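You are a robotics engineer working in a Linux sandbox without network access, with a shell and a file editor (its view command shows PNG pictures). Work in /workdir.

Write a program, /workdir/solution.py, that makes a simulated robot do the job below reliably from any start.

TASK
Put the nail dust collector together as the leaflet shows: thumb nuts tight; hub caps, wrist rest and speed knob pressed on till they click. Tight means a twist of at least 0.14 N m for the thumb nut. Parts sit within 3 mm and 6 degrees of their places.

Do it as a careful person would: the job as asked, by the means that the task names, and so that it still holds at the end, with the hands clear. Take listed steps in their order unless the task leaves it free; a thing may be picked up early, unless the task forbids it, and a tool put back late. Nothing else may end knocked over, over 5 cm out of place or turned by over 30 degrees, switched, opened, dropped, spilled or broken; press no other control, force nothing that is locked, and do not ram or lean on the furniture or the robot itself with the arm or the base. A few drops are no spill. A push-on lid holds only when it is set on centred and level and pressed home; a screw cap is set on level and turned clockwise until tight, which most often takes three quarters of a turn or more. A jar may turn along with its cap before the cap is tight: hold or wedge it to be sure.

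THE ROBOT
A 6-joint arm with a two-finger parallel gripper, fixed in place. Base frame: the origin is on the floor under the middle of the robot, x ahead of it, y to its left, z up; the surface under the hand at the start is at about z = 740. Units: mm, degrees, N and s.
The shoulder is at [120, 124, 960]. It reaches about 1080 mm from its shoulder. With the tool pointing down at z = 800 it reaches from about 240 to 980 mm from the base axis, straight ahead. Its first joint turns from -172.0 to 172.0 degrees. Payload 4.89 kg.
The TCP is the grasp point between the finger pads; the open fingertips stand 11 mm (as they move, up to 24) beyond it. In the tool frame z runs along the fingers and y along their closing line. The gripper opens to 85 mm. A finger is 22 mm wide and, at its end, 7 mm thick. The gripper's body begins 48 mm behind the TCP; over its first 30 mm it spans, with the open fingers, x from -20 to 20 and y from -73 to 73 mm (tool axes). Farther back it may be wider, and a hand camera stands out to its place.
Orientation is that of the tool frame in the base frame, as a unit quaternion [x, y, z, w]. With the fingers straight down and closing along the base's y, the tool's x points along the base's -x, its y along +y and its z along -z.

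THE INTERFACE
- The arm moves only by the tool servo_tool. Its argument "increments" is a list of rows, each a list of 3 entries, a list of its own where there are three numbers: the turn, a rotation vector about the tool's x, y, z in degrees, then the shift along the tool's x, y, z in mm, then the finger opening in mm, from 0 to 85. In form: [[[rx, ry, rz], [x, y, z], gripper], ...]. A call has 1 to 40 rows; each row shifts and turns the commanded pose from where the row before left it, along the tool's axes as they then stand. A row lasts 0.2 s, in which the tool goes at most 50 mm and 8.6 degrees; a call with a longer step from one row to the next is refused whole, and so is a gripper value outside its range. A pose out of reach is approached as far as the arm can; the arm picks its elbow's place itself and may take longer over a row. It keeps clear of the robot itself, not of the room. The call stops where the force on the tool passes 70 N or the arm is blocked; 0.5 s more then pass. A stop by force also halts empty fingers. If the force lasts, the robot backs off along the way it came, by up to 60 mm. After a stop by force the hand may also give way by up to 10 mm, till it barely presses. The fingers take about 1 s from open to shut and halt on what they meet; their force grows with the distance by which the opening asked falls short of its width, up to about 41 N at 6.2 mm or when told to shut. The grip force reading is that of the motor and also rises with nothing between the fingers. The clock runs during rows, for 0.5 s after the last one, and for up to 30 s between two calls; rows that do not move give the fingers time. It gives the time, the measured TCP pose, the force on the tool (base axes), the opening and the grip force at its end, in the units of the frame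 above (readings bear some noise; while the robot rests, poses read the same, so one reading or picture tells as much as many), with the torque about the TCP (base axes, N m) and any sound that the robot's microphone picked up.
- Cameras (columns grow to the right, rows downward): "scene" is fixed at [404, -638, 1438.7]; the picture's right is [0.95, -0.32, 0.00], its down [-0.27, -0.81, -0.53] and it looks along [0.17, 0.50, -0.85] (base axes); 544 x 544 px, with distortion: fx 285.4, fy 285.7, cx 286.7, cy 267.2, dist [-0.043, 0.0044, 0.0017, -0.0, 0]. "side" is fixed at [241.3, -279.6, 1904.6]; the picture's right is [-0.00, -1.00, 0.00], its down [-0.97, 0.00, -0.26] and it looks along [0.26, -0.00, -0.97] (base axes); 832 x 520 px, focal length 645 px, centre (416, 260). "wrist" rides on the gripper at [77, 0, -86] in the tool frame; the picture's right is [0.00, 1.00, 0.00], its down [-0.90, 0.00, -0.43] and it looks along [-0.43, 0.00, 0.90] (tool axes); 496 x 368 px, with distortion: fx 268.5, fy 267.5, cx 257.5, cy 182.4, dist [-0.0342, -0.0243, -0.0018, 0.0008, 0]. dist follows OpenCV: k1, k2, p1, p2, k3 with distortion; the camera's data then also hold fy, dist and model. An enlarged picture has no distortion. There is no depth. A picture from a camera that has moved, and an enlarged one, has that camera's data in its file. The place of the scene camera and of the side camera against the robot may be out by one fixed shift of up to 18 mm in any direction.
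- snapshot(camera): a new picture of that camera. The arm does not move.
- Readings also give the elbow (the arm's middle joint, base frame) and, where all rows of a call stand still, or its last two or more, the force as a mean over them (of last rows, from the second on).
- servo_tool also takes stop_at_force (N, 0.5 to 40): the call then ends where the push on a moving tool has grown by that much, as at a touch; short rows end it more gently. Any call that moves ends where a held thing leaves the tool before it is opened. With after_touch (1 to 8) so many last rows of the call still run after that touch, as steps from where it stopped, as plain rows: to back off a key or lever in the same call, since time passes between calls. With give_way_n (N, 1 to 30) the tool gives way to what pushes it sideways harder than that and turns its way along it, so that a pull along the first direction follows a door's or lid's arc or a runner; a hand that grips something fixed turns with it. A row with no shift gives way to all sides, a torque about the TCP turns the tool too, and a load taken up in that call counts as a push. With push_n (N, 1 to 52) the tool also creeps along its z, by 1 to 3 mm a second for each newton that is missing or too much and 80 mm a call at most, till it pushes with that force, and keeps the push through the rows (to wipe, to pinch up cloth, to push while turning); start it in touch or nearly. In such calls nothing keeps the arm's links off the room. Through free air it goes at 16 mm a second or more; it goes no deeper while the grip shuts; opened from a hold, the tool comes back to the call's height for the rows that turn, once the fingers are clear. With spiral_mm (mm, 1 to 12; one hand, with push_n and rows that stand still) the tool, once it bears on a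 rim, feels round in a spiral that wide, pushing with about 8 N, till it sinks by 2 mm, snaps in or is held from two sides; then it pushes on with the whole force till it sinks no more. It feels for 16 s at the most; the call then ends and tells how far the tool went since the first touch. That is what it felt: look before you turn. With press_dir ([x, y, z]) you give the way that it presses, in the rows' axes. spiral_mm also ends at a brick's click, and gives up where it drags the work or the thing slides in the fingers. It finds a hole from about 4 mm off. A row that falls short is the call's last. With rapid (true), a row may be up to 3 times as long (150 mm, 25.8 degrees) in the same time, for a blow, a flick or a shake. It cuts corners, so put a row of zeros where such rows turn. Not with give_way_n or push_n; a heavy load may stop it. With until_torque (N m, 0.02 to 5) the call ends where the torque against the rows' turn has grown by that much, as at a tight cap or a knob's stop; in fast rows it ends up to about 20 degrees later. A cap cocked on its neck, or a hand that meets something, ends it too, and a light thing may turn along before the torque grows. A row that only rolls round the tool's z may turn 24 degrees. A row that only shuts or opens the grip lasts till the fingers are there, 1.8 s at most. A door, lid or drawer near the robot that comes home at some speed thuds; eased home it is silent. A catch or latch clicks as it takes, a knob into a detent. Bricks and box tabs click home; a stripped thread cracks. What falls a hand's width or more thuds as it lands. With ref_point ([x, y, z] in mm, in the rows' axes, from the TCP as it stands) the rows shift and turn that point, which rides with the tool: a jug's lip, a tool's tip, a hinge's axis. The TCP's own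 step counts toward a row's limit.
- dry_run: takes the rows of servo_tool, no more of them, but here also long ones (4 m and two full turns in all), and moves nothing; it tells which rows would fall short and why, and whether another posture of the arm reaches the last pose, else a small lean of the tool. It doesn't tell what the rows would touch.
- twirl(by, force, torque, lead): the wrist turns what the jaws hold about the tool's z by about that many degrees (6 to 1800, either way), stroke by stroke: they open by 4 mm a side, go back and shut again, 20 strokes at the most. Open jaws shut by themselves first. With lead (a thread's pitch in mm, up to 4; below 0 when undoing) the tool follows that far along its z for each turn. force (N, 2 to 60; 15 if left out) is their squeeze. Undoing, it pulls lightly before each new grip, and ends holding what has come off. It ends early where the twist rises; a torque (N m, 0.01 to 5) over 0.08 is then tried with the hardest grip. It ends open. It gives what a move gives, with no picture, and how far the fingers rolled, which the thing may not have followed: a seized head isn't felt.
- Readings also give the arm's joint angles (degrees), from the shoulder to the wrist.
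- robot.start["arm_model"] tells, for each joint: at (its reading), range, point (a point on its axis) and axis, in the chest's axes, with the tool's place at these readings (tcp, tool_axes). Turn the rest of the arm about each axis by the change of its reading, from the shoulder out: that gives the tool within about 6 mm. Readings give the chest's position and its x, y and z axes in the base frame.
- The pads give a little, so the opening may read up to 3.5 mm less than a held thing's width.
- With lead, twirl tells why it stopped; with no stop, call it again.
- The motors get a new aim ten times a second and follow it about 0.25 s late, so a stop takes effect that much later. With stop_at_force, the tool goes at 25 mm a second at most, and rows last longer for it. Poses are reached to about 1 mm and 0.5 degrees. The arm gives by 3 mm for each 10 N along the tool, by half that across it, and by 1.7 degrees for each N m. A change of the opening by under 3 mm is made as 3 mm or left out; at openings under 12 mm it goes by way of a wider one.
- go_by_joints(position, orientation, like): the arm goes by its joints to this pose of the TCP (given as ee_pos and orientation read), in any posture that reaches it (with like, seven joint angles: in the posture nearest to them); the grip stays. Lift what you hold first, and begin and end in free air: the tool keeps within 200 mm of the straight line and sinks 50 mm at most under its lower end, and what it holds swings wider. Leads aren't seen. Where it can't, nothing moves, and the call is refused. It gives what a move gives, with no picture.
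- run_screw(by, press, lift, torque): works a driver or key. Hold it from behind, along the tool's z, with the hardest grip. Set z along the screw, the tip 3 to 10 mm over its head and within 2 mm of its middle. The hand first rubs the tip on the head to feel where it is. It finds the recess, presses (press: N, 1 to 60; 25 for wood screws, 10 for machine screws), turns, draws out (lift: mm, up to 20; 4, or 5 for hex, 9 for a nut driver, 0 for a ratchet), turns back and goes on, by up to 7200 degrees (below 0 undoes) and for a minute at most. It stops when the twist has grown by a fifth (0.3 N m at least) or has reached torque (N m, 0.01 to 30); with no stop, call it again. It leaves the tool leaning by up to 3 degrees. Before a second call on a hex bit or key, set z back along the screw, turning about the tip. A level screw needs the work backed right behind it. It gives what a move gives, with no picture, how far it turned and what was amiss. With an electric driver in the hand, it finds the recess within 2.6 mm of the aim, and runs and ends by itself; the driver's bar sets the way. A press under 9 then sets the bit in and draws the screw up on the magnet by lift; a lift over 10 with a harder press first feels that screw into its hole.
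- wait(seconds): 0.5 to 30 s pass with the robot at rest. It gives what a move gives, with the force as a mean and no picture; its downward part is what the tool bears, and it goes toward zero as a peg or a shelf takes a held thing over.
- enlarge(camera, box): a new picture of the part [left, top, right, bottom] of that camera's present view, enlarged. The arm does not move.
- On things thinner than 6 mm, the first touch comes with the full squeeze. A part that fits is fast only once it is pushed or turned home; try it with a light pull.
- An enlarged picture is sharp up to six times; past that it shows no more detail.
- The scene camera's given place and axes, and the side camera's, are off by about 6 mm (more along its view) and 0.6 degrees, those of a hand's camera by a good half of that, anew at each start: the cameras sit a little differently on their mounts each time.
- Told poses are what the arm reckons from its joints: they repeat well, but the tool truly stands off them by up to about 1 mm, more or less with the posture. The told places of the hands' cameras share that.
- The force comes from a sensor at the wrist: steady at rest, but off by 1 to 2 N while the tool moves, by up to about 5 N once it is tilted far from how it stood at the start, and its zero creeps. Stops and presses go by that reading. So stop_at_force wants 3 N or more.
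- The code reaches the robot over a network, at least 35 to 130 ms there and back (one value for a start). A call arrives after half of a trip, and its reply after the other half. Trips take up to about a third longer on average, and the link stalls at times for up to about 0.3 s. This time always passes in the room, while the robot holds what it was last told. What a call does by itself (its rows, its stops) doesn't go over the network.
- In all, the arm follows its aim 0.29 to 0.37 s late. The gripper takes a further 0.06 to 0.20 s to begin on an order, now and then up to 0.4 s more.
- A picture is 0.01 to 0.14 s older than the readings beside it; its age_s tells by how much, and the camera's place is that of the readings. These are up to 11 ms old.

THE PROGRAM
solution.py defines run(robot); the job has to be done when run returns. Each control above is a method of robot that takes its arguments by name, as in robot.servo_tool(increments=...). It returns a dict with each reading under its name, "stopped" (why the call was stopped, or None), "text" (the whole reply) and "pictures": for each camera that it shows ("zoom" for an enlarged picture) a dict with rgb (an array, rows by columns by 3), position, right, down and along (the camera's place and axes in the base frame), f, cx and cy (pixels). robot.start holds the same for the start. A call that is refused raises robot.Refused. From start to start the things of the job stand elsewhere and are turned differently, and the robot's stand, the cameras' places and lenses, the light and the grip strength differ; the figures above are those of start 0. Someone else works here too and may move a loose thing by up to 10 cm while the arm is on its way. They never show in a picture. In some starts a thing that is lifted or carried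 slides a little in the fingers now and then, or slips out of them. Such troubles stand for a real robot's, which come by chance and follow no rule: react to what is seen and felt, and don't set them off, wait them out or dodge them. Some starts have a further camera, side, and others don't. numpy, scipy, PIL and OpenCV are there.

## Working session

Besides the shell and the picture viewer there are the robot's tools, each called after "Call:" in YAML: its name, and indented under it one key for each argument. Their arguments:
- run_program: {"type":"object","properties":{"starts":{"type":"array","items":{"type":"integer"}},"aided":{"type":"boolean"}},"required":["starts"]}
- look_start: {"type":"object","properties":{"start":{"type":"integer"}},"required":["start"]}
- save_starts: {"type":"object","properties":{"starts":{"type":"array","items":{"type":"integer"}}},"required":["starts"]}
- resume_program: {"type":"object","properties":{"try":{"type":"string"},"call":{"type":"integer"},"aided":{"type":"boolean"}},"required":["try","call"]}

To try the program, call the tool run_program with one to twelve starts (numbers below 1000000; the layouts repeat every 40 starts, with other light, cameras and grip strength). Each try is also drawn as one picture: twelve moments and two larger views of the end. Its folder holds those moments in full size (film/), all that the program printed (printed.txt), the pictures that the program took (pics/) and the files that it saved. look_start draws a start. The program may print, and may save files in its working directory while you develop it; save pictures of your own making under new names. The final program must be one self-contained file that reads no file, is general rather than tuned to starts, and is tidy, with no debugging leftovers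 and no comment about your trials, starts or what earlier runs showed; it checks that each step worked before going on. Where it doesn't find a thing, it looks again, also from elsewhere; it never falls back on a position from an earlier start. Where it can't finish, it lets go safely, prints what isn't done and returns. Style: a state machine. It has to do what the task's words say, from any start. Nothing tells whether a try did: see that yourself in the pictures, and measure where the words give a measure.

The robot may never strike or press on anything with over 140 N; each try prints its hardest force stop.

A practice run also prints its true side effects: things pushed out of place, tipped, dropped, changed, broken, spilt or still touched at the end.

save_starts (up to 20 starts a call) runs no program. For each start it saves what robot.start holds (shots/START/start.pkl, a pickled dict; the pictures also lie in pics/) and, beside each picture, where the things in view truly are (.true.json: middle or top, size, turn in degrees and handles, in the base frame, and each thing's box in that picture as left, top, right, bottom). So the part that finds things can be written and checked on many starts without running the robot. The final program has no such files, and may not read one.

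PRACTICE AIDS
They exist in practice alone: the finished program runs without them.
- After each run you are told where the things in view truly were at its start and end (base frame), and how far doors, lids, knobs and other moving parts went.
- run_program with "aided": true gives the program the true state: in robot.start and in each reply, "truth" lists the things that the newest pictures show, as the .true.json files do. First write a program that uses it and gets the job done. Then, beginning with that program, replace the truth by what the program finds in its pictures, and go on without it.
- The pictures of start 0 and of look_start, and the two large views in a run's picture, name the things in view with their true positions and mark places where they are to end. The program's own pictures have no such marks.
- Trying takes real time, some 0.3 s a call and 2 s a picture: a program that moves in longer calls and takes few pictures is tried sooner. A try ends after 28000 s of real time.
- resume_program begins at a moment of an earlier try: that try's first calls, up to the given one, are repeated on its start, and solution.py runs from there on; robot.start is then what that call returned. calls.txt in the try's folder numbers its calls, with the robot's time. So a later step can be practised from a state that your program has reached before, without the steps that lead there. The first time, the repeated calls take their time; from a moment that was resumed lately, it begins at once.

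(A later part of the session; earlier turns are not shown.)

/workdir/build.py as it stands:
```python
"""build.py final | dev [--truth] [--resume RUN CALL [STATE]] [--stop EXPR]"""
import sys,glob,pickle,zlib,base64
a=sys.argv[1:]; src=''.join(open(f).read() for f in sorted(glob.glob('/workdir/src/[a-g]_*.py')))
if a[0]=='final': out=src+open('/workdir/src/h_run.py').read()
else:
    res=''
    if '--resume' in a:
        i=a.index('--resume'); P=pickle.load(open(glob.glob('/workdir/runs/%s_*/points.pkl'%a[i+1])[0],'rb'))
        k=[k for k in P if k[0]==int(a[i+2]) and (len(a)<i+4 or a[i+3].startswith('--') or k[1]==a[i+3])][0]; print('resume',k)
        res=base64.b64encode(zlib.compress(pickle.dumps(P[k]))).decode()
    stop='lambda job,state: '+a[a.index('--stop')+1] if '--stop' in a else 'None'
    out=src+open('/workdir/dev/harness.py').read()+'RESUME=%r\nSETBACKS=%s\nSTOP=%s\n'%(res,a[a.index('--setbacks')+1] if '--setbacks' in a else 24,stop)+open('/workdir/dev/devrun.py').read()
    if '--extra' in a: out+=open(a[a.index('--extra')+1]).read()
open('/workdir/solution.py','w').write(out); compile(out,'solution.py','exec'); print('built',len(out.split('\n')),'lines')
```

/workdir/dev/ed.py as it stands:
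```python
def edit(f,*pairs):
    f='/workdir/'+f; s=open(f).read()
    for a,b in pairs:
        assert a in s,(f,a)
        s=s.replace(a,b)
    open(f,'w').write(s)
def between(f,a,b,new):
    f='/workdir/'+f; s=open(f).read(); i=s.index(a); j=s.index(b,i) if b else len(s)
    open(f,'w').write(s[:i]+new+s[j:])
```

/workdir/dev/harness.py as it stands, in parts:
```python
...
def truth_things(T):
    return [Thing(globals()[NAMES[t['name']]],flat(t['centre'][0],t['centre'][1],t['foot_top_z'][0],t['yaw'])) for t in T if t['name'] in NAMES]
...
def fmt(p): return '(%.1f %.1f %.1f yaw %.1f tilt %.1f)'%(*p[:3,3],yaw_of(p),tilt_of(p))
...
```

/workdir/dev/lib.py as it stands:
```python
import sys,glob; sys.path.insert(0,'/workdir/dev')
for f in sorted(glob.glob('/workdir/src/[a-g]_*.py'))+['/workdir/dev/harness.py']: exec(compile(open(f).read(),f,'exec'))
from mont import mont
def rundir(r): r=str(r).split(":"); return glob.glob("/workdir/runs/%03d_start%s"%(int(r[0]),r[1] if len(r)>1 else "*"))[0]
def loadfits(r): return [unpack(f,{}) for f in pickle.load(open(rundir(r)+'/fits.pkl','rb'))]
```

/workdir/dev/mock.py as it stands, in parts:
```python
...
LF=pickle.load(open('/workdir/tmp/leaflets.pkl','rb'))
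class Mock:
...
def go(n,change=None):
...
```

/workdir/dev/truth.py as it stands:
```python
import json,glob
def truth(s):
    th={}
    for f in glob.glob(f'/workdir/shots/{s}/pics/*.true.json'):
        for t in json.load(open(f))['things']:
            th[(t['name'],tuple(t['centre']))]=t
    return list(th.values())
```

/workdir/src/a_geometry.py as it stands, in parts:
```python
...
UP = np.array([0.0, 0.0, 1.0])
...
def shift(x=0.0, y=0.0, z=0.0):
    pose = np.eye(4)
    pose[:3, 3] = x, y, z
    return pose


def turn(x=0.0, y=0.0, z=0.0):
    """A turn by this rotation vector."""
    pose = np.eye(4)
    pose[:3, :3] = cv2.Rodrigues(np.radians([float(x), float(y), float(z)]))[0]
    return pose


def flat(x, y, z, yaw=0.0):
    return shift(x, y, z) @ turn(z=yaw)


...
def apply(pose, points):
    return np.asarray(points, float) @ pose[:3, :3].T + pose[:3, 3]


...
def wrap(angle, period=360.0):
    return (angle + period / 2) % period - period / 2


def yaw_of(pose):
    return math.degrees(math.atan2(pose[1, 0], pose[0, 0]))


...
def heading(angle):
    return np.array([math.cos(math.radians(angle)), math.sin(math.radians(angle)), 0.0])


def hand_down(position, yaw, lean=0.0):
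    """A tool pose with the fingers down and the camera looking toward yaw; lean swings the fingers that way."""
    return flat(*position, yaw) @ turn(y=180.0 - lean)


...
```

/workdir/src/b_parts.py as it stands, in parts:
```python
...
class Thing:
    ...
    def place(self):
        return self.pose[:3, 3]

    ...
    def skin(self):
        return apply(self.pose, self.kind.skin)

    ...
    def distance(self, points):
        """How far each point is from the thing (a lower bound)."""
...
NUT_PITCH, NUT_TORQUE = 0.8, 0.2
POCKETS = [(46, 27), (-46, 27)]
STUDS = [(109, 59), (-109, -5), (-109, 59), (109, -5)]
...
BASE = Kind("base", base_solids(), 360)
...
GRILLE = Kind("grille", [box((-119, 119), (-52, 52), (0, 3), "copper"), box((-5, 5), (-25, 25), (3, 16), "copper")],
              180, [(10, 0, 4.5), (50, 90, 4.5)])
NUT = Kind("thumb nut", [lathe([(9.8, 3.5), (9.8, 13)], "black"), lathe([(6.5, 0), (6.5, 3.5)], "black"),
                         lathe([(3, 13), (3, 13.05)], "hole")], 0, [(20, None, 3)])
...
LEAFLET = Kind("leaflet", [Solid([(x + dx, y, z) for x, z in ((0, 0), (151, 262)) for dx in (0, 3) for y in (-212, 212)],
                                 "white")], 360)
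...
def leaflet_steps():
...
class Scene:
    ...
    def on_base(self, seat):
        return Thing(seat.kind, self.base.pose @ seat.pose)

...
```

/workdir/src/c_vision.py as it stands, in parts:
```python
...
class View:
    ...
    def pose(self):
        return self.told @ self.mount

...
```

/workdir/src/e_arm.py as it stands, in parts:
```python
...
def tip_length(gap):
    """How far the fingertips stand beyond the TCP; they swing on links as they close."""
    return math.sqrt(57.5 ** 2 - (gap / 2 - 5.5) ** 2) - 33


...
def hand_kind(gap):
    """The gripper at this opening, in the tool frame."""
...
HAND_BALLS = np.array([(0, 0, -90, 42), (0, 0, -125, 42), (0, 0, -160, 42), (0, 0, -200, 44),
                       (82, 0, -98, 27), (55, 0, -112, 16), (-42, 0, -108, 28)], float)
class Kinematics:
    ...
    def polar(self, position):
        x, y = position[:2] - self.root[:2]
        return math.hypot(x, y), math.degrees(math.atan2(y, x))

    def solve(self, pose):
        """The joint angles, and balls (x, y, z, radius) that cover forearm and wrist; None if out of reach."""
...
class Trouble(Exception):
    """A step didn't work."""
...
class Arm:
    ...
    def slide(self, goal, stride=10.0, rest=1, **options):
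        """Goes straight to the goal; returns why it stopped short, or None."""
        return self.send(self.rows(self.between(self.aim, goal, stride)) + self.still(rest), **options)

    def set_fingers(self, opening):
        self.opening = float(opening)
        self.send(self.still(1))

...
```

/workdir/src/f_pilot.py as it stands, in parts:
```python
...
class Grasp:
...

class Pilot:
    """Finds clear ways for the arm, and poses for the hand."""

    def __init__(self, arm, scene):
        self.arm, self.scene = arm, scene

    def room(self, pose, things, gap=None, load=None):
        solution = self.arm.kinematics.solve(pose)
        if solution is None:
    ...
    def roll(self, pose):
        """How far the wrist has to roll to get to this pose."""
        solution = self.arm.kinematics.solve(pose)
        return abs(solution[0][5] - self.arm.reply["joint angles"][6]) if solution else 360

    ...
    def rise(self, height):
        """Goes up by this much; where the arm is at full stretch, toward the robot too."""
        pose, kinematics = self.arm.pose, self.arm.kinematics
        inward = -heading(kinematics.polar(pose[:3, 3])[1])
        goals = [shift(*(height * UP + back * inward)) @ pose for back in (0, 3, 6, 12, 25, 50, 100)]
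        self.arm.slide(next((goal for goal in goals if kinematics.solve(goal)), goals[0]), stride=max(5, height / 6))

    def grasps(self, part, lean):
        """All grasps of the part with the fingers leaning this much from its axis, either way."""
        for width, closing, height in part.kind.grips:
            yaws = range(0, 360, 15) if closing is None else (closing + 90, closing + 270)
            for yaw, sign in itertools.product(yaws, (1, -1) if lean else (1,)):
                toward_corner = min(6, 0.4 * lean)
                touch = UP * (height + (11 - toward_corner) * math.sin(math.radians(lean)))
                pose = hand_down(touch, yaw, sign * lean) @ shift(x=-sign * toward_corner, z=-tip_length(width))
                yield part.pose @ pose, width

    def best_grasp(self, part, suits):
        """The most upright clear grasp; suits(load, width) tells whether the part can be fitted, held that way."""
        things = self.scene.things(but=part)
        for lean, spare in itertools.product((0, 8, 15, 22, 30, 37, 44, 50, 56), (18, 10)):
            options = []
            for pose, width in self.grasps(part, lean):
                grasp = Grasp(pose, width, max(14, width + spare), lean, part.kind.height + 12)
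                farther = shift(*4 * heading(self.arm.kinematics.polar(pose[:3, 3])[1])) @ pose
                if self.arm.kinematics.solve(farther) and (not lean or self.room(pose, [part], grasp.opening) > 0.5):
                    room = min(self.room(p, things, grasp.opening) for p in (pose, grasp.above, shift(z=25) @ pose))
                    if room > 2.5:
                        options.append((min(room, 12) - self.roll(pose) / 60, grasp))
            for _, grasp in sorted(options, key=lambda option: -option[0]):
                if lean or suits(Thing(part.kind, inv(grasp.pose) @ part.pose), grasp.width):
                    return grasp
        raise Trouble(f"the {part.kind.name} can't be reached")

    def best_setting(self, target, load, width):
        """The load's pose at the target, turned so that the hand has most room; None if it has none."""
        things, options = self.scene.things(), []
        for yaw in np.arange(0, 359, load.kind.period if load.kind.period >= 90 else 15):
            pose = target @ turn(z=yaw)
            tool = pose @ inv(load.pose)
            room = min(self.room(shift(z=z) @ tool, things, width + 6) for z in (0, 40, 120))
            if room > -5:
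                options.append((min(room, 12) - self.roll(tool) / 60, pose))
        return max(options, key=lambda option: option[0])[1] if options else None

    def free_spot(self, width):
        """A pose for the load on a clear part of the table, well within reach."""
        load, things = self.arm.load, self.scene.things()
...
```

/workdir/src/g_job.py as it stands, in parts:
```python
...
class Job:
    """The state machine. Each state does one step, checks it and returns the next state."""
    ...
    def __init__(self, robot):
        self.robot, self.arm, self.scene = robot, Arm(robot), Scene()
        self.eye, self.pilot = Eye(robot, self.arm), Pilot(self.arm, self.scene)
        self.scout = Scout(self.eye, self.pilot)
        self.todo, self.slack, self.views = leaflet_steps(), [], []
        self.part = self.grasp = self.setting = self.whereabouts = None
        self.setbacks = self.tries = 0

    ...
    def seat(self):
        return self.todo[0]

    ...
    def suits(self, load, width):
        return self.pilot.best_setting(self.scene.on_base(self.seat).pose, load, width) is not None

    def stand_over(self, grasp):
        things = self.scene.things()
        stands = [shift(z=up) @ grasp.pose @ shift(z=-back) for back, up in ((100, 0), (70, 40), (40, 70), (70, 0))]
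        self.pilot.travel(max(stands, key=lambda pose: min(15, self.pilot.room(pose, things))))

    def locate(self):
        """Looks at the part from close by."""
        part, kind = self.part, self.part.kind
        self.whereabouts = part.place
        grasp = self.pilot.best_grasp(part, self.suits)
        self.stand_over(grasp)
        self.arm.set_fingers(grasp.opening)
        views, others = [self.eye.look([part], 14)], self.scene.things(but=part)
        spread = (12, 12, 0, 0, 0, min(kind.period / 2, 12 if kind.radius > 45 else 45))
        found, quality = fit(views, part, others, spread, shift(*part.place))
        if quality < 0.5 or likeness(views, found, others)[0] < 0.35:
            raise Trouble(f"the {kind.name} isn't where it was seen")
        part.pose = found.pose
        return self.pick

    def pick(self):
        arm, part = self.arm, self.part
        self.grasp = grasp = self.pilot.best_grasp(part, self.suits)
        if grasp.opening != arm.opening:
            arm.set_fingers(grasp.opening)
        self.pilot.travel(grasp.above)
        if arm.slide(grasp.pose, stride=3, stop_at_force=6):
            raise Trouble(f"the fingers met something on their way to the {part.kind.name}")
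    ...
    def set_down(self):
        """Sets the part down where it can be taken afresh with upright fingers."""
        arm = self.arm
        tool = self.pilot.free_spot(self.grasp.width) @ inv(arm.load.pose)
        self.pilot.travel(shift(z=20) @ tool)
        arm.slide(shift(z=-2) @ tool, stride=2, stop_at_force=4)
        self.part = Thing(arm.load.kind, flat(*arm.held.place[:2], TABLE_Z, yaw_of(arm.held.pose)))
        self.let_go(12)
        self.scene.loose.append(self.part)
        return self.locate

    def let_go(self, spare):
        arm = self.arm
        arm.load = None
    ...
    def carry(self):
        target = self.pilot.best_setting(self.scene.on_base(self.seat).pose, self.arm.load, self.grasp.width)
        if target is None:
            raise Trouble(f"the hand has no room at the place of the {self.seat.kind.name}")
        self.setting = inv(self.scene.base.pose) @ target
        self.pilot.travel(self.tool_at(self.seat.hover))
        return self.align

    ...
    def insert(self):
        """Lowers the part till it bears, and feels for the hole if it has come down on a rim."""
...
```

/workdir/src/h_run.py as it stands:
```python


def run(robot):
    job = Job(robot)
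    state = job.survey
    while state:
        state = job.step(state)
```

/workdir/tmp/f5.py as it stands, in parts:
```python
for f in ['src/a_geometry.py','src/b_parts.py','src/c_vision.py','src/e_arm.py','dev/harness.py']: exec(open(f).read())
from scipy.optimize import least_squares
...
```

```bash
cd /workdir && cat > tmp/r3.py <<'E'
__name__='x'; exec(open('/workdir/dev/mock.py').read())
import faulthandler; faulthandler.dump_traceback_later(40,exit=True)
tr=Pilot.travel
def travel(s,goal):
    try: tr(s,goal)
    except Trouble:
        K=s.arm.kinematics; print('FAIL',fmt(s.arm.aim),fmt(goal),K.solve(s.arm.aim)[0].round(),K.solve(goal) and K.solve(goal)[0].round()); raise
Pilot.travel=travel
fs=Pilot.free_spot
def free_spot(s,w):
    p=fs(s,w); print('spot',fmt(p),s.arm.kinematics.polar(p[:3,3])); return p
Pilot.free_spot=free_spot
go(int(sys.argv[1]))
E
python3 tmp/r3.py 35 | cut -c1-250; python3 tmp/r3.py 10 2>&1 | cut -c1-200 | head -20
```

```text
FAIL (567.0 -392.0 840.3 yaw 30.0 tilt 180.0) (498.0 -806.0 875.2 yaw 8.0 tilt 180.0) [-50.  31.  97. 128.  90. 100.] None
locate: there is no clear way for the arm
Not done: fit the fan rotor, fit the hub cap, fit the hub cap, fit the fan duct, fit the filter, fit the grille, fit the thumb nut, fit the thumb nut, fit the thumb nut, fit the thumb nut, fit the speed knob, fit the wrist rest
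35 0 left 12 t=123 cpu 3 (0.5, 'locate') ['v6', 'v6'] 
Timeout (0:00:40)!
Thread 0x00007f9a7f750780 (most recent call first):
  File "/workdir/src/e_arm.py", line 62 in solve
  File "/workdir/src/a_geometry.py", line 34 in turn
  File "/workdir/src/f_pilot.py", line 105 in best_setting
  File "/workdir/src/g_job.py", line 133 in suits
  File "/workdir/src/f_pilot.py", line 97 in best_grasp
  File "/workdir/src/g_job.py", line 157 in pick
  File "/workdir/src/g_job.py", line 25 in step
  File "<string>", line 47 in go
  File "/workdir/tmp/r3.py", line 13 in <module>
```

```bash
cd /workdir && cat > tmp/r4.py <<'E'
__name__='x'; exec(open('/workdir/dev/mock.py').read())
m=Mock(0); job=Job(m); K=job.arm.kinematics
def reach(z):
    r=1000
    while not K.solve(hand_down((60+r,0,z),0)): r-=1
    return r
print({z:reach(z) for z in (765,800,840,865,880,905,930,960)})
R=[]
for n in range(40):
    b=[t for t in truth_things(truth(n)) if t.kind is BASE][0]; out=[]
    for s in leaflet_steps():
        r=K.polar((b.pose@s.pose)[:3,3])[0]; z=740+s.pose[2,3]+s.kind.grips[0][2]+tip_length(s.kind.grips[0][0])
        out.append((round(reach(z+s.hover)-r),round(reach(z+s.guide+5)-r),s.kind.name))
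    R.append((min(out),n,round(K.polar(b.place)[0]),round(yaw_of(b.pose))))
for r in sorted(R)[:12]: print(r)
E
python3 tmp/r4.py
```

```text
{765: 922, 800: 919, 840: 914, 865: 910, 880: 907, 905: 902, 930: 895, 960: 887}
((15, 20, 'thumb nut'), 10, 770, -86)
((15, 20, 'thumb nut'), 16, 785, -95)
((15, 20, 'thumb nut'), 29, 775, -93)
((28, 33, 'thumb nut'), 23, 763, -84)
((31, 36, 'thumb nut'), 13, 761, -81)
((43, 48, 'thumb nut'), 25, 755, -85)
((52, 57, 'thumb nut'), 6, 744, -93)
((57, 62, 'thumb nut'), 27, 738, -90)
((66, 71, 'thumb nut'), 38, 720, -92)
((74, 79, 'thumb nut'), 5, 712, -83)
((79, 84, 'thumb nut'), 26, 716, -86)
((84, 89, 'thumb nut'), 18, 708, -89)
```

```bash
cd /workdir && python3 - <<'E'
import sys; sys.path.insert(0,'/workdir/dev'); from ed import *
between('src/f_pilot.py','    def grasps(self','    def free_spot','''    def grasps(self, part, lean):
        """All grasps of the part with the fingers leaning this much from its axis, either way."""
        for width, closing, height in part.kind.grips:
            yaws = np.arange(0, 360, 15 if lean < 30 else 5) if closing is None else (closing + 90, closing + 270)
            for yaw, sign in itertools.product(yaws, (1, -1) if lean else (1,)):
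                toward_corner = min(6, 0.4 * lean)
                touch = UP * (height + (11 - toward_corner) * math.sin(math.radians(lean)))
                pose = hand_down(touch, yaw, sign * lean) @ shift(x=-sign * toward_corner, z=-tip_length(width))
                yield part.pose @ pose, width

    def rate(self, grasp, things):
        """Higher for more room and less rolling of the wrist; None if the hand can't get there."""
        kinematics = self.arm.kinematics
        if kinematics.solve(shift(*3 * heading(kinematics.polar(grasp.pose[:3, 3])[1])) @ grasp.pose):
            poses = (grasp.pose, grasp.above, shift(z=20) @ grasp.pose)
            room = min(self.room(pose, things, grasp.opening) for pose in poses)
            if room > 2.5:
                return min(room, 12) - self.roll(grasp.pose) / 60
        return None

    def best_grasp(self, part, suits):
        """The most upright clear grasp, or None; suits(load, width) tells whether the part can be fitted that way."""
        things = self.scene.things(but=part)
        for lean, spare in itertools.product((0, 8, 15, 22, 30, 35, 40, 45), (18, 10)):
            grasps = [Grasp(pose, width, max(14, width + spare), lean, part.kind.height + 12)
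                      for pose, width in self.grasps(part, lean)]
            for grasp in ranked(grasps, lambda grasp: self.rate(grasp, things)):
                if (self.room(grasp.pose, [part], grasp.opening) > 0.5 if lean
                        else suits(Thing(part.kind, inv(grasp.pose) @ part.pose), grasp.width)):
                    return grasp
        return None

    def best_touch(self, part):
        """Where the shut fingers can press on the near end of the grille, to draw it nearer; or None."""
        things, polar = self.scene.things(but=part), self.arm.kinematics.polar
        spot = min(apply(part.pose, GRILLE_ENDS), key=lambda spot: polar(spot)[0])
        for lean in (0, 10, 20, 30, 40):
            touches = [Grasp(hand_down(spot, polar(spot)[1] + yaw, lean) @ shift(x=11 * bool(lean), z=-tip_length(0)),
                             0, 0, lean, 30) for yaw in (0, 15, -15, 30, -30)]
            for touch in ranked(touches, lambda touch: self.rate(touch, things)):
                return touch
        return None

    def best_pull(self, part):
        """The shift by which the part comes nearer and keeps clearest of other things."""
        things, bearing = self.scene.things(but=part), self.arm.kinematics.polar(part.place)[1]

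        def worth(angle):
            poses = [shift(*-length * heading(bearing + angle)) for length in (30, 60)]
            room = min(min(thing.distance(apply(pose, part.skin)).min() for thing in things) for pose in poses)
            arm_room = min(self.room(pose @ shift(z=10) @ self.arm.pose, things) for pose in poses)
            return min(room, 10) + min(arm_room, 5) - abs(angle) / 8

        return -60 * heading(bearing + max(range(-50, 51, 10), key=worth))

    def best_setting(self, target, load, width, hover):
        """The load's pose at the target, turned so that the hand has most room; None if it has none."""
        things = self.scene.things()

        def rate(pose):
            tool = pose @ inv(load.pose)
            room = min(self.room(shift(z=z) @ tool, things, width + 6) for z in (0, hover))
            return min(room, 12) - self.roll(tool) / 60 if room > -5 else None

        poses = [target @ turn(z=yaw) for yaw in np.arange(0, 359, load.kind.period if load.kind.period >= 90 else 15)]
        return next(iter(ranked(poses, rate)), None)

''')
edit('src/f_pilot.py',('''class Pilot:''','''def ranked(options, rate):
    """The options that have a rating, best first."""
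    rated = [(rate(option), option) for option in options]
    return [option for _, option in sorted((pair for pair in rated if pair[0] is not None), key=lambda pair: -pair[0])]


class Pilot:'''))
edit('src/b_parts.py',('POCKETS = [','GRILLE_ENDS = [(x, y, 3) for x in (-105, 105) for y in (-38, 0, 38)]\nPOCKETS = ['))
edit('src/g_job.py',
('''        return self.pilot.best_setting(self.scene.on_base(self.seat).pose, load, width) is not None
''','''        return self.pilot.best_setting(self.scene.on_base(self.seat).pose, load, width, self.seat.hover) is not None

    def plan_grasp(self):
        part = self.part
        self.grasp = self.pilot.best_grasp(part, self.suits) or (part.kind is GRILLE and self.pilot.best_touch(part))
        if not self.grasp:
            raise Trouble(f"the {part.kind.name} can't be reached")
        return self.grasp
'''),
('''        stands = [shift(z=up) @ grasp.pose @ shift(z=-back) for back, up in ((100, 0), (70, 40), (40, 70), (70, 0))]
''','''        inward = -heading(self.arm.kinematics.polar(grasp.pose[:3, 3])[1])
        stands = [shift(*(up * UP + nearer * inward)) @ grasp.pose @ shift(z=-back)
                  for nearer in (0, 15, 30) for back, up in ((100, 0), (70, 40), (40, 70), (70, 0))]
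'''),
('''        grasp = self.pilot.best_grasp(part, self.suits)
        self.stand_over''','''        grasp = self.plan_grasp()
        self.stand_over'''),
('''        return self.pick

    def pick(self):
        arm, part = self.arm, self.part
        self.grasp = grasp = self.pilot.best_grasp(part, self.suits)
        if grasp.opening != arm.opening:
            arm.set_fingers(grasp.opening)
        self.pilot.travel(grasp.above)
''','''        grasp = self.plan_grasp()
        if grasp.opening != self.arm.opening:
            self.arm.set_fingers(grasp.opening)
        self.pilot.travel(grasp.above)
        return self.pick if grasp.width else self.draw_near

    def draw_near(self):
        """Presses on the near end of a part that is too far off to be grasped, and draws it nearer."""
        arm, part = self.arm, self.part
        arm.slide(shift(z=-3) @ self.grasp.pose, stride=3, stop_at_force=5)
        pull = self.pilot.best_pull(part)
        arm.slide(shift(*pull) @ arm.aim, stride=4, push_n=10, press_dir=(-arm.aim[2, :3]).tolist())
        self.pilot.rise(120)
        self.whereabouts = part.place + pull
        self.setbacks += 1
        return self.search

    def pick(self):
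        arm, part, grasp = self.arm, self.part, self.grasp
'''),
('''        target = self.pilot.best_setting(self.scene.on_base(self.seat).pose, self.arm.load, self.grasp.width)
''','''        seat = self.seat
        target = self.pilot.best_setting(self.scene.on_base(seat).pose, self.arm.load, self.grasp.width, seat.hover)
'''),
('''        self.scene.loose.append(self.part)
        return self.locate''','''        self.scene.loose.append(self.part)
        self.regrasps += 1
        if self.regrasps % 4 == 0:
            raise Trouble(f"the {self.part.kind.name} can't be held as it has to be")
        return self.locate'''),
('self.setbacks = self.tries = 0','self.setbacks = self.tries = self.regrasps = 0'),
('        self.whereabouts = None\n        return self.choose','        self.whereabouts, self.regrasps = None, 0\n        return self.choose'),
)
E
cat > tmp/x1.py <<'E'

_inv=Job.inventory
def inventory(self):
    _inv(self)
    far=[p for p in self.scene.loose if self.arm.kinematics.polar(p.place)[0]>925]
    self.queue=sorted(far,key=lambda p:p.kind is not GRILLE)
    return self.choose
def choose(self):
    if self.part is not None and self.part.kind is GRILLE and self.arm.kinematics.polar(self.part.place)[0]>925:
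        self.part=[p for p in self.scene.loose if p.kind is GRILLE][0]; return self.locate
    if not self.queue: return self.finish
    q=self.queue.pop(0); self.part=min([p for p in self.scene.loose if p.kind is q.kind],key=lambda p:norm(p.place-q.place)); return self.locate
_loc=Job.locate
def pick(self):
    return _pick(self) if self.grasp.lean else self.choose
_pick=Job.pick
Job.inventory=inventory; Job.choose=choose; Job.pick=pick; Job.suits=lambda *a: True
E
(timeout 500 python3 dev/mock.py 10 11 12 13 14 15 16 17 18 19 > tmp/m1.txt 2>&1 &  timeout 500 python3 dev/mock.py 21 23 26 27 29 35 36 38 > tmp/m2.txt 2>&1; wait); cat tmp/m1.txt tmp/m2.txt | cut -c1-220
```

```text
10 0 left 0 t=1093 cpu 12 (1.0, 'set_down') ['v6', 'v5', 'hub cap lean 8 w18', 'grille lean 30 w50', 'thumb nut lean 40 w20'] 
11 0 left 0 t=1063 cpu 10 (0.6, 'locate') ['v6', 'v6', 'grille lean 30 w10'] 
12 0 left 0 t=1042 cpu 10 (0.7, 'locate') ['v6', 'v6'] 
13 0 left 0 t=1104 cpu 12 (0.7, 'locate') ['v6', 'v5', 'fan rotor lean 8 w30', 'grille lean 30 w50', 'thumb nut lean 15 w20'] 
search: the thumb nut isn't to be seen
Not done: tighten a thumb nut, tighten a thumb nut, tighten a thumb nut, fit the thumb nut, fit the speed knob, fit the wrist rest
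14 0 left 3 t=740 cpu 11 (2.2, 'locate') ['v6', 'v6', 'v5', 'grille lean 40 w50', 'thumb nut lean 8 w20', 'v6', 'v5'] 
15 0 left 0 t=1059 cpu 21 (7.3, 'locate') ['v6', 'v6', 'thumb nut lean 15 w20'] 
set_down: the hub cap can't be held as it has to be
Not done: fit the hub cap, fit the fan duct, fit the filter, fit the grille, fit the thumb nut, fit the thumb nut, fit the thumb nut, fit the thumb nut, fit the speed knob, fit the wrist rest
16 0 left 10 t=245 cpu 14 (2.9, 'locate') ['v6', 'v5', 'hub cap lean 8 w18', 'hub cap lean 8 w18', 'hub cap lean 8 w18', 'hub cap lean 8 w18'] 
search: the grille isn't to be seen
Not done: fit the grille, fit the thumb nut, fit the thumb nut, fit the thumb nut, fit the thumb nut, fit the speed knob, fit the wrist rest
17 0 left 7 t=351 cpu 6 (0.8, 'locate') ['v6', 'v6', 'fan rotor lean 8 w30', 'v6', 'v6', 'v5'] 
18 0 left 0 t=1077 cpu 14 (2.6, 'locate') ['v6', 'v6', 'grille lean 30 w50', 'thumb nut lean 8 w20'] 
19 0 left 0 t=1039 cpu 12 (1.3, 'locate') ['v6', 'v6'] 
21 0 left 0 t=1094 cpu 12 (0.8, 'locate') ['v6', 'v6', 'fan rotor lean 8 w30', 'grille lean 45 w50', 'speed knob lean 8 w26'] 
search: the grille isn't to be seen
Not done: fit the grille, fit the thumb nut, fit the thumb nut, fit the thumb nut, fit the thumb nut, fit the speed knob, fit the wrist rest
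23 0 left 7 t=331 cpu 5 (0.7, 'locate') ['v6', 'v5', 'v6', 'v6', 'v5'] 
search: the grille isn't to be seen
Not done: fit the grille, fit the thumb nut, fit the thumb nut, fit the thumb nut, fit the thumb nut, fit the speed knob, fit the wrist rest
26 0 left 7 t=349 cpu 5 (0.7, 'locate') ['v6', 'v6', 'fan rotor lean 15 w30', 'v6', 'v6', 'v5'] 
search: the grille isn't to be seen
Not done: fit the grille, fit the thumb nut, fit the thumb nut, fit the thumb nut, fit the thumb nut, fit the speed knob, fit the wrist rest
27 0 left 7 t=330 cpu 5 (0.7, 'locate') ['v6', 'v6', 'v6', 'v6', 'v5'] 
search: the grille isn't to be seen
Not done: fit the grille, fit the thumb nut, fit the thumb nut, fit the thumb nut, fit the thumb nut, fit the speed knob, fit the wrist rest
29 0 left 7 t=351 cpu 9 (3.4, 'set_down') ['v6', 'v5', 'fan rotor lean 15 w30', 'v6', 'v6', 'v5'] 
35 0 left 0 t=1059 cpu 11 (0.9, 'locate') ['v6', 'v6', 'grille lean 22 w10'] 
search: the grille isn't to be seen
Not done: fit the grille, fit the thumb nut, fit the thumb nut, fit the thumb nut, fit the thumb nut, fit the speed knob, fit the wrist rest
36 0 left 7 t=335 cpu 5 (0.8, 'locate') ['v6', 'v6', 'v6', 'v6', 'v5'] 
locate: the thumb nut can't be reached
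Not done: tighten a thumb nut, tighten a thumb nut, tighten a thumb nut, fit the thumb nut, fit the speed knob, fit the wrist rest
38 0 left 3 t=680 cpu 9 (0.9, 'locate') ['v6', 'v6', 'grille lean 30 w50', 'thumb nut lean 15 w20'] 
```

```bash
cd /workdir && cat > tmp/r5.py <<'E'
__name__='x'; exec(open('/workdir/dev/mock.py').read())
def detail(job,pose,gap,things):
    sol=job.arm.kinematics.solve(pose)
    if not sol: return None
    C=np.vstack([apply(pose,HAND_BALLS[:,:3]),sol[1][:,:3]]); R=np.r_[HAND_BALLS[:,3],sol[1][:,3]]; out=[]
    for t in things:
        d=t.distance(C)-R; out.append((round(d.min(),1),t.kind.name,'ball',int(d.argmin()))); out.append((round(t.distance(apply(pose,hand_kind(gap).skin)).min(),1),t.kind.name,'hand'))
    return min(out)
m=Mock(38); job=Job(m); T=truth_things(truth(38)); K=job.arm.kinematics; job.scene.leaflet=Thing(LEAFLET,LF[38])
p=max([t for t in T if t.kind is NUT],key=lambda t:K.polar(t.place)[0])
for lean in (35,40,45,50):
    for pose,w in job.pilot.grasps(p,lean):
        if K.solve(pose) and pose[2,0]>0: print(lean,round(wrap(yaw_of(pose)-K.polar(p.place)[1])),bool(K.solve(shift(*3*heading(-43))@pose)),[detail(job,q,30,job.scene.things()) for q in (pose,pose@shift(z=-25),shift(z=20)@pose)])
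m=Mock(16); job=Job(m); T=truth_things(truth(16)); b=[t for t in T if t.kind is BASE][0]; job.scene.base=b
job.scene.leaflet=Thing(LEAFLET,flat(max(t.skin[:,0].max() for t in T if abs(t.place[1]-b.place[1])<230)+12,b.place[1],740)); print(fmt(b.pose),fmt(job.scene.leaflet.pose))
job.scene.filled=leaflet_steps()[:4]
for at in POCKETS: print([detail(job,b.pose@hand_down((*at,56+2.5+24),y),24,job.scene.things()) for y in range(0,180,15)])
E
python3 tmp/r5.py | sed 's/np.float64//g' | cut -c1-420
```

```text
35 2 False [((16.1), 'leaflet', 'hand'), ((20.4), 'leaflet', 'hand'), ((20.7), 'leaflet', 'hand')]
35 7 False [((18.0), 'leaflet', 'hand'), ((21.8), 'leaflet', 'hand'), ((20.0), 'leaflet', 'hand')]
40 12 True [((17.8), 'leaflet', 'hand'), ((23.7), 'leaflet', 'hand'), ((19.4), 'leaflet', 'hand')]
40 17 True [((18.0), 'leaflet', 'hand'), ((24.8), 'leaflet', 'hand'), ((20.4), 'leaflet', 'hand')]
40 22 True [((17.6), 'leaflet', 'hand'), ((25.4), 'leaflet', 'hand'), ((20.3), 'leaflet', 'hand')]
40 -18 True [((11.5), 'leaflet', 'hand'), ((13.7), 'leaflet', 'hand'), ((19.4), 'leaflet', 'hand')]
40 7 True [((18.5), 'leaflet', 'hand'), ((22.7), 'leaflet', 'hand'), ((20.3), 'leaflet', 'hand')]
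45 12 True [((17.9), 'leaflet', 'hand'), ((24.3), 'leaflet', 'hand'), ((19.1), 'leaflet', 'hand')]
45 17 True [((17.6), 'leaflet', 'hand'), ((24.8), 'leaflet', 'hand'), ((20.6), 'leaflet', 'hand')]
45 22 True [((17.7), 'leaflet', 'hand'), ((26.5), 'leaflet', 'hand'), ((21.2), 'leaflet', 'hand')]
45 27 True [((17.8), 'leaflet', 'hand'), ((28.3), 'leaflet', 'hand'), ((21.5), 'leaflet', 'hand')]
45 32 False [((17.8), 'leaflet', 'hand'), ((30.0), 'leaflet', 'hand'), ((23.6), 'leaflet', 'hand')]
45 -28 False [((1.8), 'leaflet', 'hand'), ((12.8), 'leaflet', 'hand'), ((11.8), 'leaflet', 'hand')]
45 -23 True [((6.2), 'leaflet', 'hand'), ((13.2), 'leaflet', 'hand'), ((16.2), 'leaflet', 'hand')]
45 7 True [((17.5), 'leaflet', 'hand'), ((22.8), 'leaflet', 'hand'), ((20.0), 'leaflet', 'hand')]
50 12 True [((17.5), 'leaflet', 'hand'), ((24.8), 'leaflet', 'hand'), ((18.9), 'leaflet', 'hand')]
50 17 True [((17.1), 'leaflet', 'hand'), ((26.6), 'leaflet', 'hand'), ((20.4), 'leaflet', 'hand')]
50 22 True [((17.9), 'leaflet', 'hand'), ((28.4), 'leaflet', 'hand'), ((21.4), 'leaflet', 'hand')]
50 27 True [((17.7), 'leaflet', 'hand'), ((30.3), 'leaflet', 'hand'), ((22.9), 'leaflet', 'hand')]
50 32 True [((17.8), 'leaflet', 'hand'), ((32.1), 'leaflet', 'hand'), ((24.9), 'leaflet', 'hand')]
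50 -28 True [((0.5), 'leaflet', 'hand'), ((11.5), 'leaflet', 'hand'), ((10.5), 'leaflet', 'hand')]
50 -23 True [((5.1), 'leaflet', 'hand'), ((11.5), 'leaflet', 'hand'), ((15.1), 'leaflet', 'hand')]
50 7 True [((16.6), 'leaflet', 'hand'), ((23.5), 'leaflet', 'hand'), ((19.8), 'leaflet', 'hand')]
(740.0 -392.0 740.0 yaw -95.0 tilt 0.0) (891.8 -392.0 740.0 yaw 0.0 tilt 0.0)
[((2.4), 'fan rotor', 'hand'), ((2.4), 'fan rotor', 'hand'), ((2.4), 'fan rotor', 'hand'), ((2.4), 'fan rotor', 'hand'), ((2.4), 'fan rotor', 'hand'), ((2.4), 'fan rotor', 'hand'), ((2.4), 'fan rotor', 'hand'), ((2.4), 'fan rotor', 'hand'), ((2.4), 'fan rotor', 'hand'), ((2.4), 'fan rotor', 'hand'), ((2.4), 'fan rotor', 'hand'), ((2.4), 'fan rotor', 'hand')]
[((2.4), 'fan rotor', 'hand'), ((2.4), 'fan rotor', 'hand'), ((2.4), 'fan rotor', 'hand'), ((2.4), 'fan rotor', 'hand'), ((2.4), 'fan rotor', 'hand'), ((2.4), 'fan rotor', 'hand'), ((2.4), 'fan rotor', 'hand'), ((2.4), 'fan rotor', 'hand'), ((2.4), 'fan rotor', 'hand'), ((2.4), 'fan rotor', 'hand'), ((2.4), 'fan rotor', 'hand'), ((2.4), 'fan rotor', 'hand')]
```

```bash
cd /workdir && wc -l src/*.py build.py dev/*.py && cat src/a_geometry.py src/b_parts.py
```

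```text
   131 src/a_geometry.py
   156 src/b_parts.py
   261 src/c_vision.py
   102 src/d_search.py
   208 src/e_arm.py
   230 src/f_pilot.py
   373 src/g_job.py
     7 src/h_run.py
    14 build.py
    32 dev/devrun.py
    60 dev/dims.py
     9 dev/ed.py
    94 dev/eng0.py
    24 dev/exp1.py
    29 dev/exp2.py
    28 dev/exp3.py
    36 dev/exp4.py
    41 dev/explib.py
    66 dev/harness.py
     5 dev/lib.py
    60 dev/meas.py
    50 dev/mock.py
    14 dev/mont.py
     6 dev/showfits.py
    11 dev/surveys.py
     7 dev/truth.py
  2054 total
"""Puts the nail dust collector together as its leaflet shows.

Every part is known as a set of convex solids. The hand camera finds the parts by colour and then fits
their outlines; the same solids keep the arm clear of things. A state machine (class Job) takes the
parts one by one through locate, pick, carry, insert, fasten and check.
Units: mm, degrees, N. Poses are 4 x 4 matrices in the base frame.
"""
import itertools
import math
from dataclasses import dataclass
from functools import cached_property

import cv2
import numpy as np
from numpy.linalg import inv, norm
from scipy.spatial import ConvexHull
from scipy.spatial.transform import Rotation

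TABLE_Z = 740.0
UP = np.array([0.0, 0.0, 1.0])


# ---------------------------------------------------------------- geometry

def shift(x=0.0, y=0.0, z=0.0):
    pose = np.eye(4)
    pose[:3, 3] = x, y, z
    return pose


def turn(x=0.0, y=0.0, z=0.0):
    """A turn by this rotation vector."""
    pose = np.eye(4)
    pose[:3, :3] = cv2.Rodrigues(np.radians([float(x), float(y), float(z)]))[0]
    return pose


def flat(x, y, z, yaw=0.0):
    return shift(x, y, z) @ turn(z=yaw)


def nudge(step):
    """The pose for six numbers: a shift, then a rotation vector."""
    return shift(*step[:3]) @ turn(*step[3:])


def steps_of(pose):
    return np.r_[pose[:3, 3], Rotation.from_matrix(pose[:3, :3]).as_rotvec(degrees=True)]


def apply(pose, points):
    return np.asarray(points, float) @ pose[:3, :3].T + pose[:3, 3]


def unit(vectors):
    return vectors / np.maximum(norm(vectors, axis=-1, keepdims=True), 1e-9)


def wrap(angle, period=360.0):
    return (angle + period / 2) % period - period / 2


def yaw_of(pose):
    return math.degrees(math.atan2(pose[1, 0], pose[0, 0]))


def tilt_of(pose):
    return math.degrees(math.acos(np.clip(pose[2, 2], -1, 1)))


def heading(angle):
    return np.array([math.cos(math.radians(angle)), math.sin(math.radians(angle)), 0.0])


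def hand_down(position, yaw, lean=0.0):
    """A tool pose with the fingers down and the camera looking toward yaw; lean swings the fingers that way."""
    return flat(*position, yaw) @ turn(y=180.0 - lean)


class Solid:
    """A convex piece of a thing. Only pieces that are 'sharp' lend their outline to a fit."""

    def __init__(self, points, colour, sharp=True):
        self.points = np.asarray(points, float)
        self.planes = np.unique(ConvexHull(self.points).equations.round(5), axis=0)
        self.low, self.high = self.points.min(0), self.points.max(0)
        self.colour, self.sharp = colour, sharp

    def skin(self, spacing):
        """Points along all edges of the piece, at most this far apart."""
        pairs = {tuple(sorted(pair)) for face in ConvexHull(self.points).simplices
                 for pair in itertools.combinations(face, 2)}
        points = np.vstack([np.linspace(*self.points[[a, b]], 2 + int(norm(self.points[a] - self.points[b]) / spacing))
                            for a, b in pairs])
        return points[np.unique((points / (0.6 * spacing)).round(), axis=0, return_index=True)[1]]

    @cached_property
    def rim(self):
        return self.points if norm(self.high - self.low) < 100 else np.vstack([self.points, self.skin(25)])

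    def inside(self, count):
        """Random points within the piece."""
        points = np.random.default_rng(0).uniform(self.low, self.high, (200 * count, 3))
        return points[(points @ self.planes[:, :3].T + self.planes[:, 3]).max(1) < 0][:count]


def box(xs, ys, zs, colour, sharp=True):
    return Solid(list(itertools.product(xs, ys, zs)), colour, sharp)


def lathe(rings, colour, at=(0, 0), sharp=True):
    """A round piece from its (radius, height) rings."""
    return Solid([radius * heading(angle) + (*at, z) for radius, z in rings for angle in range(0, 360, 12)],
                 colour, sharp)


def cushion(half_x, half_y, zs, fillet, colour):
    arc = (0, 22.5, 45, 67.5, 90)
    corner = [(half_x - fillet, half_y - fillet, (zs[1] - zs[0]) / 2 - fillet)
              + fillet * (math.cos(math.radians(up)) * heading(around) + math.sin(math.radians(up)) * UP)
              for up in arc for around in arc]
    points = np.vstack([np.array(corner) * signs for signs in itertools.product((1, -1), repeat=3)])
    return Solid(points + UP * sum(zs) / 2, colour)


def walls(half_x, half_y, thickness, zs, colour, at=(0, 0)):
    (x, y), inner_x, inner_y = at, half_x - thickness, half_y - thickness
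    return ([box((x + s * inner_x, x + s * half_x), (y - half_y, y + half_y), zs, colour) for s in (1, -1)]
            + [box((x - half_x, x + half_x), (y + s * inner_y, y + s * half_y), zs, colour) for s in (1, -1)])


# ---------------------------------------------------------------- the parts

class Kind:
    """A sort of thing. Its frame has its origin under its middle, on the face that it stands on.

    period: the turn after which it looks the same (0 for round things).
    grips: (width, direction of closing in its frame or None for any, height of the fingertips).
    """

    def __init__(self, name, solids, period, grips=()):
        self.name, self.solids, self.period, self.grips = name, solids, period, grips
        self.low = np.min([solid.low for solid in solids], axis=0)
        self.high = np.max([solid.high for solid in solids], axis=0)
        self.radius = max(norm(solid.points[:, :2], axis=1).max() for solid in solids)
        self.height = self.high[2]
        self.skin = np.vstack([solid.skin(4.0 if self.radius < 45 else 8.0) for solid in solids])

    @cached_property
    def filling(self):
        """Points spread through the thing, in random order, and their colours."""
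        solids = [solid for solid in self.solids if solid.sharp and solid.colour != "hole"]
        areas = np.array([ConvexHull(solid.points).area for solid in solids])
        groups = [solid.inside(math.ceil(200 * share)) for solid, share in zip(solids, areas / areas.sum())]
        colours = np.repeat([solid.colour for solid in solids], [len(group) for group in groups])
        order = np.random.default_rng(0).permutation(len(colours))
        return np.vstack(groups)[order], colours[order]


@dataclass(eq=False)
class Thing:
    kind: Kind
    pose: np.ndarray

    @property
    def place(self):
        return self.pose[:3, 3]

    @property
    def skin(self):
        return apply(self.pose, self.kind.skin)

    @property
    def bottom(self):
        return self.skin[:, 2].min()

    def distance(self, points):
        """How far each point is from the thing (a lower bound)."""
        local = apply(inv(self.pose), points)
        result = norm(local - np.clip(local, self.kind.low, self.kind.high), axis=1)
        near = np.flatnonzero(result < 80)
        if len(near):
            local = local[near]
            result[near] = np.min([(local @ s.planes[:, :3].T + s.planes[:, 3]).max(1) for s in self.kind.solids], 0)
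        return result


NUT_PITCH, NUT_TORQUE = 0.8, 0.2
GRILLE_ENDS = [(x, y, 3) for x in (-105, 105) for y in (-38, 0, 38)]
POCKETS = [(46, 27), (-46, 27)]
STUDS = [(109, 59), (-109, -5), (-109, 59), (109, -5)]


def base_solids():
    solids = [box((-122, 122), (-87, 87), (4, 12), "white"),
              box((-122, 122), (-87, -35.5), (4.5, 34), "white"),
              lathe([(3, 34), (3, 44), (2, 45)], "steel", (88, -61))]
    solids += [lathe([(5, 34), (5, 45), (4, 46)], "steel", (x, -61)) for x in (-75, 25)]
    solids += [lathe([(2.5, 12), (2.5, 107), (1.5, 108)], "steel", at) for at in STUDS]
    solids += [box((x - 12, x + 12), (y - 2, y + 2), (12, 22), "white", False) for x in (-60, 60) for y in (-26, 80)]
    for at in POCKETS:
        solids += walls(21.4, 21.4, 3, (12, 20), "black", at)
    return solids


def rotor_solids():
    def blade(middle, span):
        return Solid([(14.5 + 23.7 * s) * heading(middle + 13 * s + u * (24 - 4.8 * s)) + UP * (5.9 + 3.7 * u + dz)
                      for s in span for u in (-1, -0.5, 0, 0.5, 1) for dz in (-0.5, 0.5)], "teal")

    return ([lathe([(14.9, 0), (14.9, 18)], "teal"), lathe([(3.35, 18), (3.35, 18.05)], "hole")]
            + [blade(k * 360 / 7, span) for k in range(7) for span in ((0, 0.5), (0.5, 1))])


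BASE = Kind("base", base_solids(), 360)
MOTOR = Kind("fan motor", [box((-18, 18), (-18, 18), (0, 6), "black"),
                           lathe([(16, 6), (16, 23), (15, 24)], "steel"),
                           lathe([(6, 24), (6, 26)], "gold"),
                           lathe([(3, 26), (3, 51), (2, 52)], "steel", sharp=False)], 90, [(32, None, 11)])
ROTOR = Kind("fan rotor", rotor_solids(), 360 / 7, [(30, None, 11.5)])
CAP = Kind("hub cap", [lathe([(9, 0), (9, 10.8), (6.3, 12), (3, 12.8), (0.1, 13)], "red")], 0, [(18, None, 2.5)])
DUCT = Kind("fan duct", walls(95.8, 49.8, 2.2, (0, 83), "white") + [box((-2, 2), (-48, 48), (21, 59.5), "white")],
            180, [(4, 0, 47)])
FILTER = Kind("filter", walls(92, 46, 3.5, (0, 10), "black") + [box((-89, 89), (-43, 43), (1, 8), "paper"),
                                                                box((-3, 3), (-44, 44), (3, 21.5), "black")],
              180, [(6, 0, 11.5)])
GRILLE = Kind("grille", [box((-119, 119), (-52, 52), (0, 3), "copper"), box((-5, 5), (-25, 25), (3, 16), "copper")],
              180, [(10, 0, 4.5), (50, 90, 4.5)])
NUT = Kind("thumb nut", [lathe([(9.8, 3.5), (9.8, 13)], "black"), lathe([(6.5, 0), (6.5, 3.5)], "black"),
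                         lathe([(3, 13), (3, 13.05)], "hole")], 0, [(20, None, 3)])
KNOB = Kind("speed knob", [lathe([(12.7, 0), (12.7, 14.5), (11, 15.5), (0.1, 16)], "gold")], 0, [(26, None, 3)])
REST = Kind("wrist rest", [box((-74.7, 74.7), (-20.8, 20.8), (0, 15), "black"),
                           cushion(75.9, 22.4, (15, 54), 8.2, "plum")], 180, [(45, 90, 40)])
LEAFLET = Kind("leaflet", [Solid([(x + dx, y, z) for x, z in ((0, 0), (151, 262)) for dx in (0, 3) for y in (-212, 212)],
                                 "white")], 360)
BEHIND_LEAFLET = Kind("stand and wall", [
    Solid([(x, y, z) for x, z in ((3, 0), (154, 262), (180, 0)) for y in (-211, 211)], "white", False),
    box((185, 300), (-900, 900), (0, 700), "table", False)], 360)
PARTS = (DUCT, GRILLE, FILTER, REST, ROTOR, MOTOR, KNOB, CAP, NUT)


@dataclass(eq=False)
class Seat:
    """Where a part belongs, in the frame of the base. The other figures are heights of the part over that place.

    hover: from here it goes straight down. guide: here it meets what guides it. entered: below this it is in.
    """
    kind: Kind
    pose: np.ndarray
    hover: float
    guide: float
    entered: float = 1.5
    joint: str = "loose"


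def leaflet_steps():
    return ([Seat(MOTOR, shift(*at, 12), 45, 8) for at in POCKETS]
            + [Seat(ROTOR, shift(*at, 38), 75, 26) for at in POCKETS]
            + [Seat(CAP, shift(*at, 56), 40, 8, 4.5, "click") for at in POCKETS]
            + [Seat(DUCT, shift(0, 27, 12), 115, 10),
               Seat(FILTER, shift(0, 27, 72.5), 70, 22.5),
               Seat(GRILLE, shift(0, 27, 95), 60, 13)]
            + [Seat(NUT, shift(*at, 98), 40, 10, 6.5, "thread") for at in STUDS]
            + [Seat(KNOB, shift(88, -61, 34), 40, 11, 6, "click"),
               Seat(REST, shift(-25, -61, 34), 90, 12, 7, "click")])


class Scene:
    """What is known to stand on the table. surface holds points at which the table is known to be."""

    def __init__(self):
        self.base = self.leaflet = None
        self.loose, self.filled, self.surface = [], [], []

    def on_base(self, seat):
        return Thing(seat.kind, self.base.pose @ seat.pose)

    def assembly(self):
        """The base and all that is on it, as one kind of thing."""
        return Kind(BASE.name, BASE.solids + [Solid(apply(seat.pose, solid.points), solid.colour, solid.sharp)
                                              for seat in self.filled for solid in seat.kind.solids], 360)

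    def things(self, but=None):
        things = [self.leaflet, Thing(BEHIND_LEAFLET, self.leaflet.pose)] if self.leaflet else []
        things += [self.base, *map(self.on_base, self.filled)] if self.base else []
        return [thing for thing in things + self.loose
                if not (but and thing.kind is but.kind and norm(thing.place - but.place) < 5)]
```

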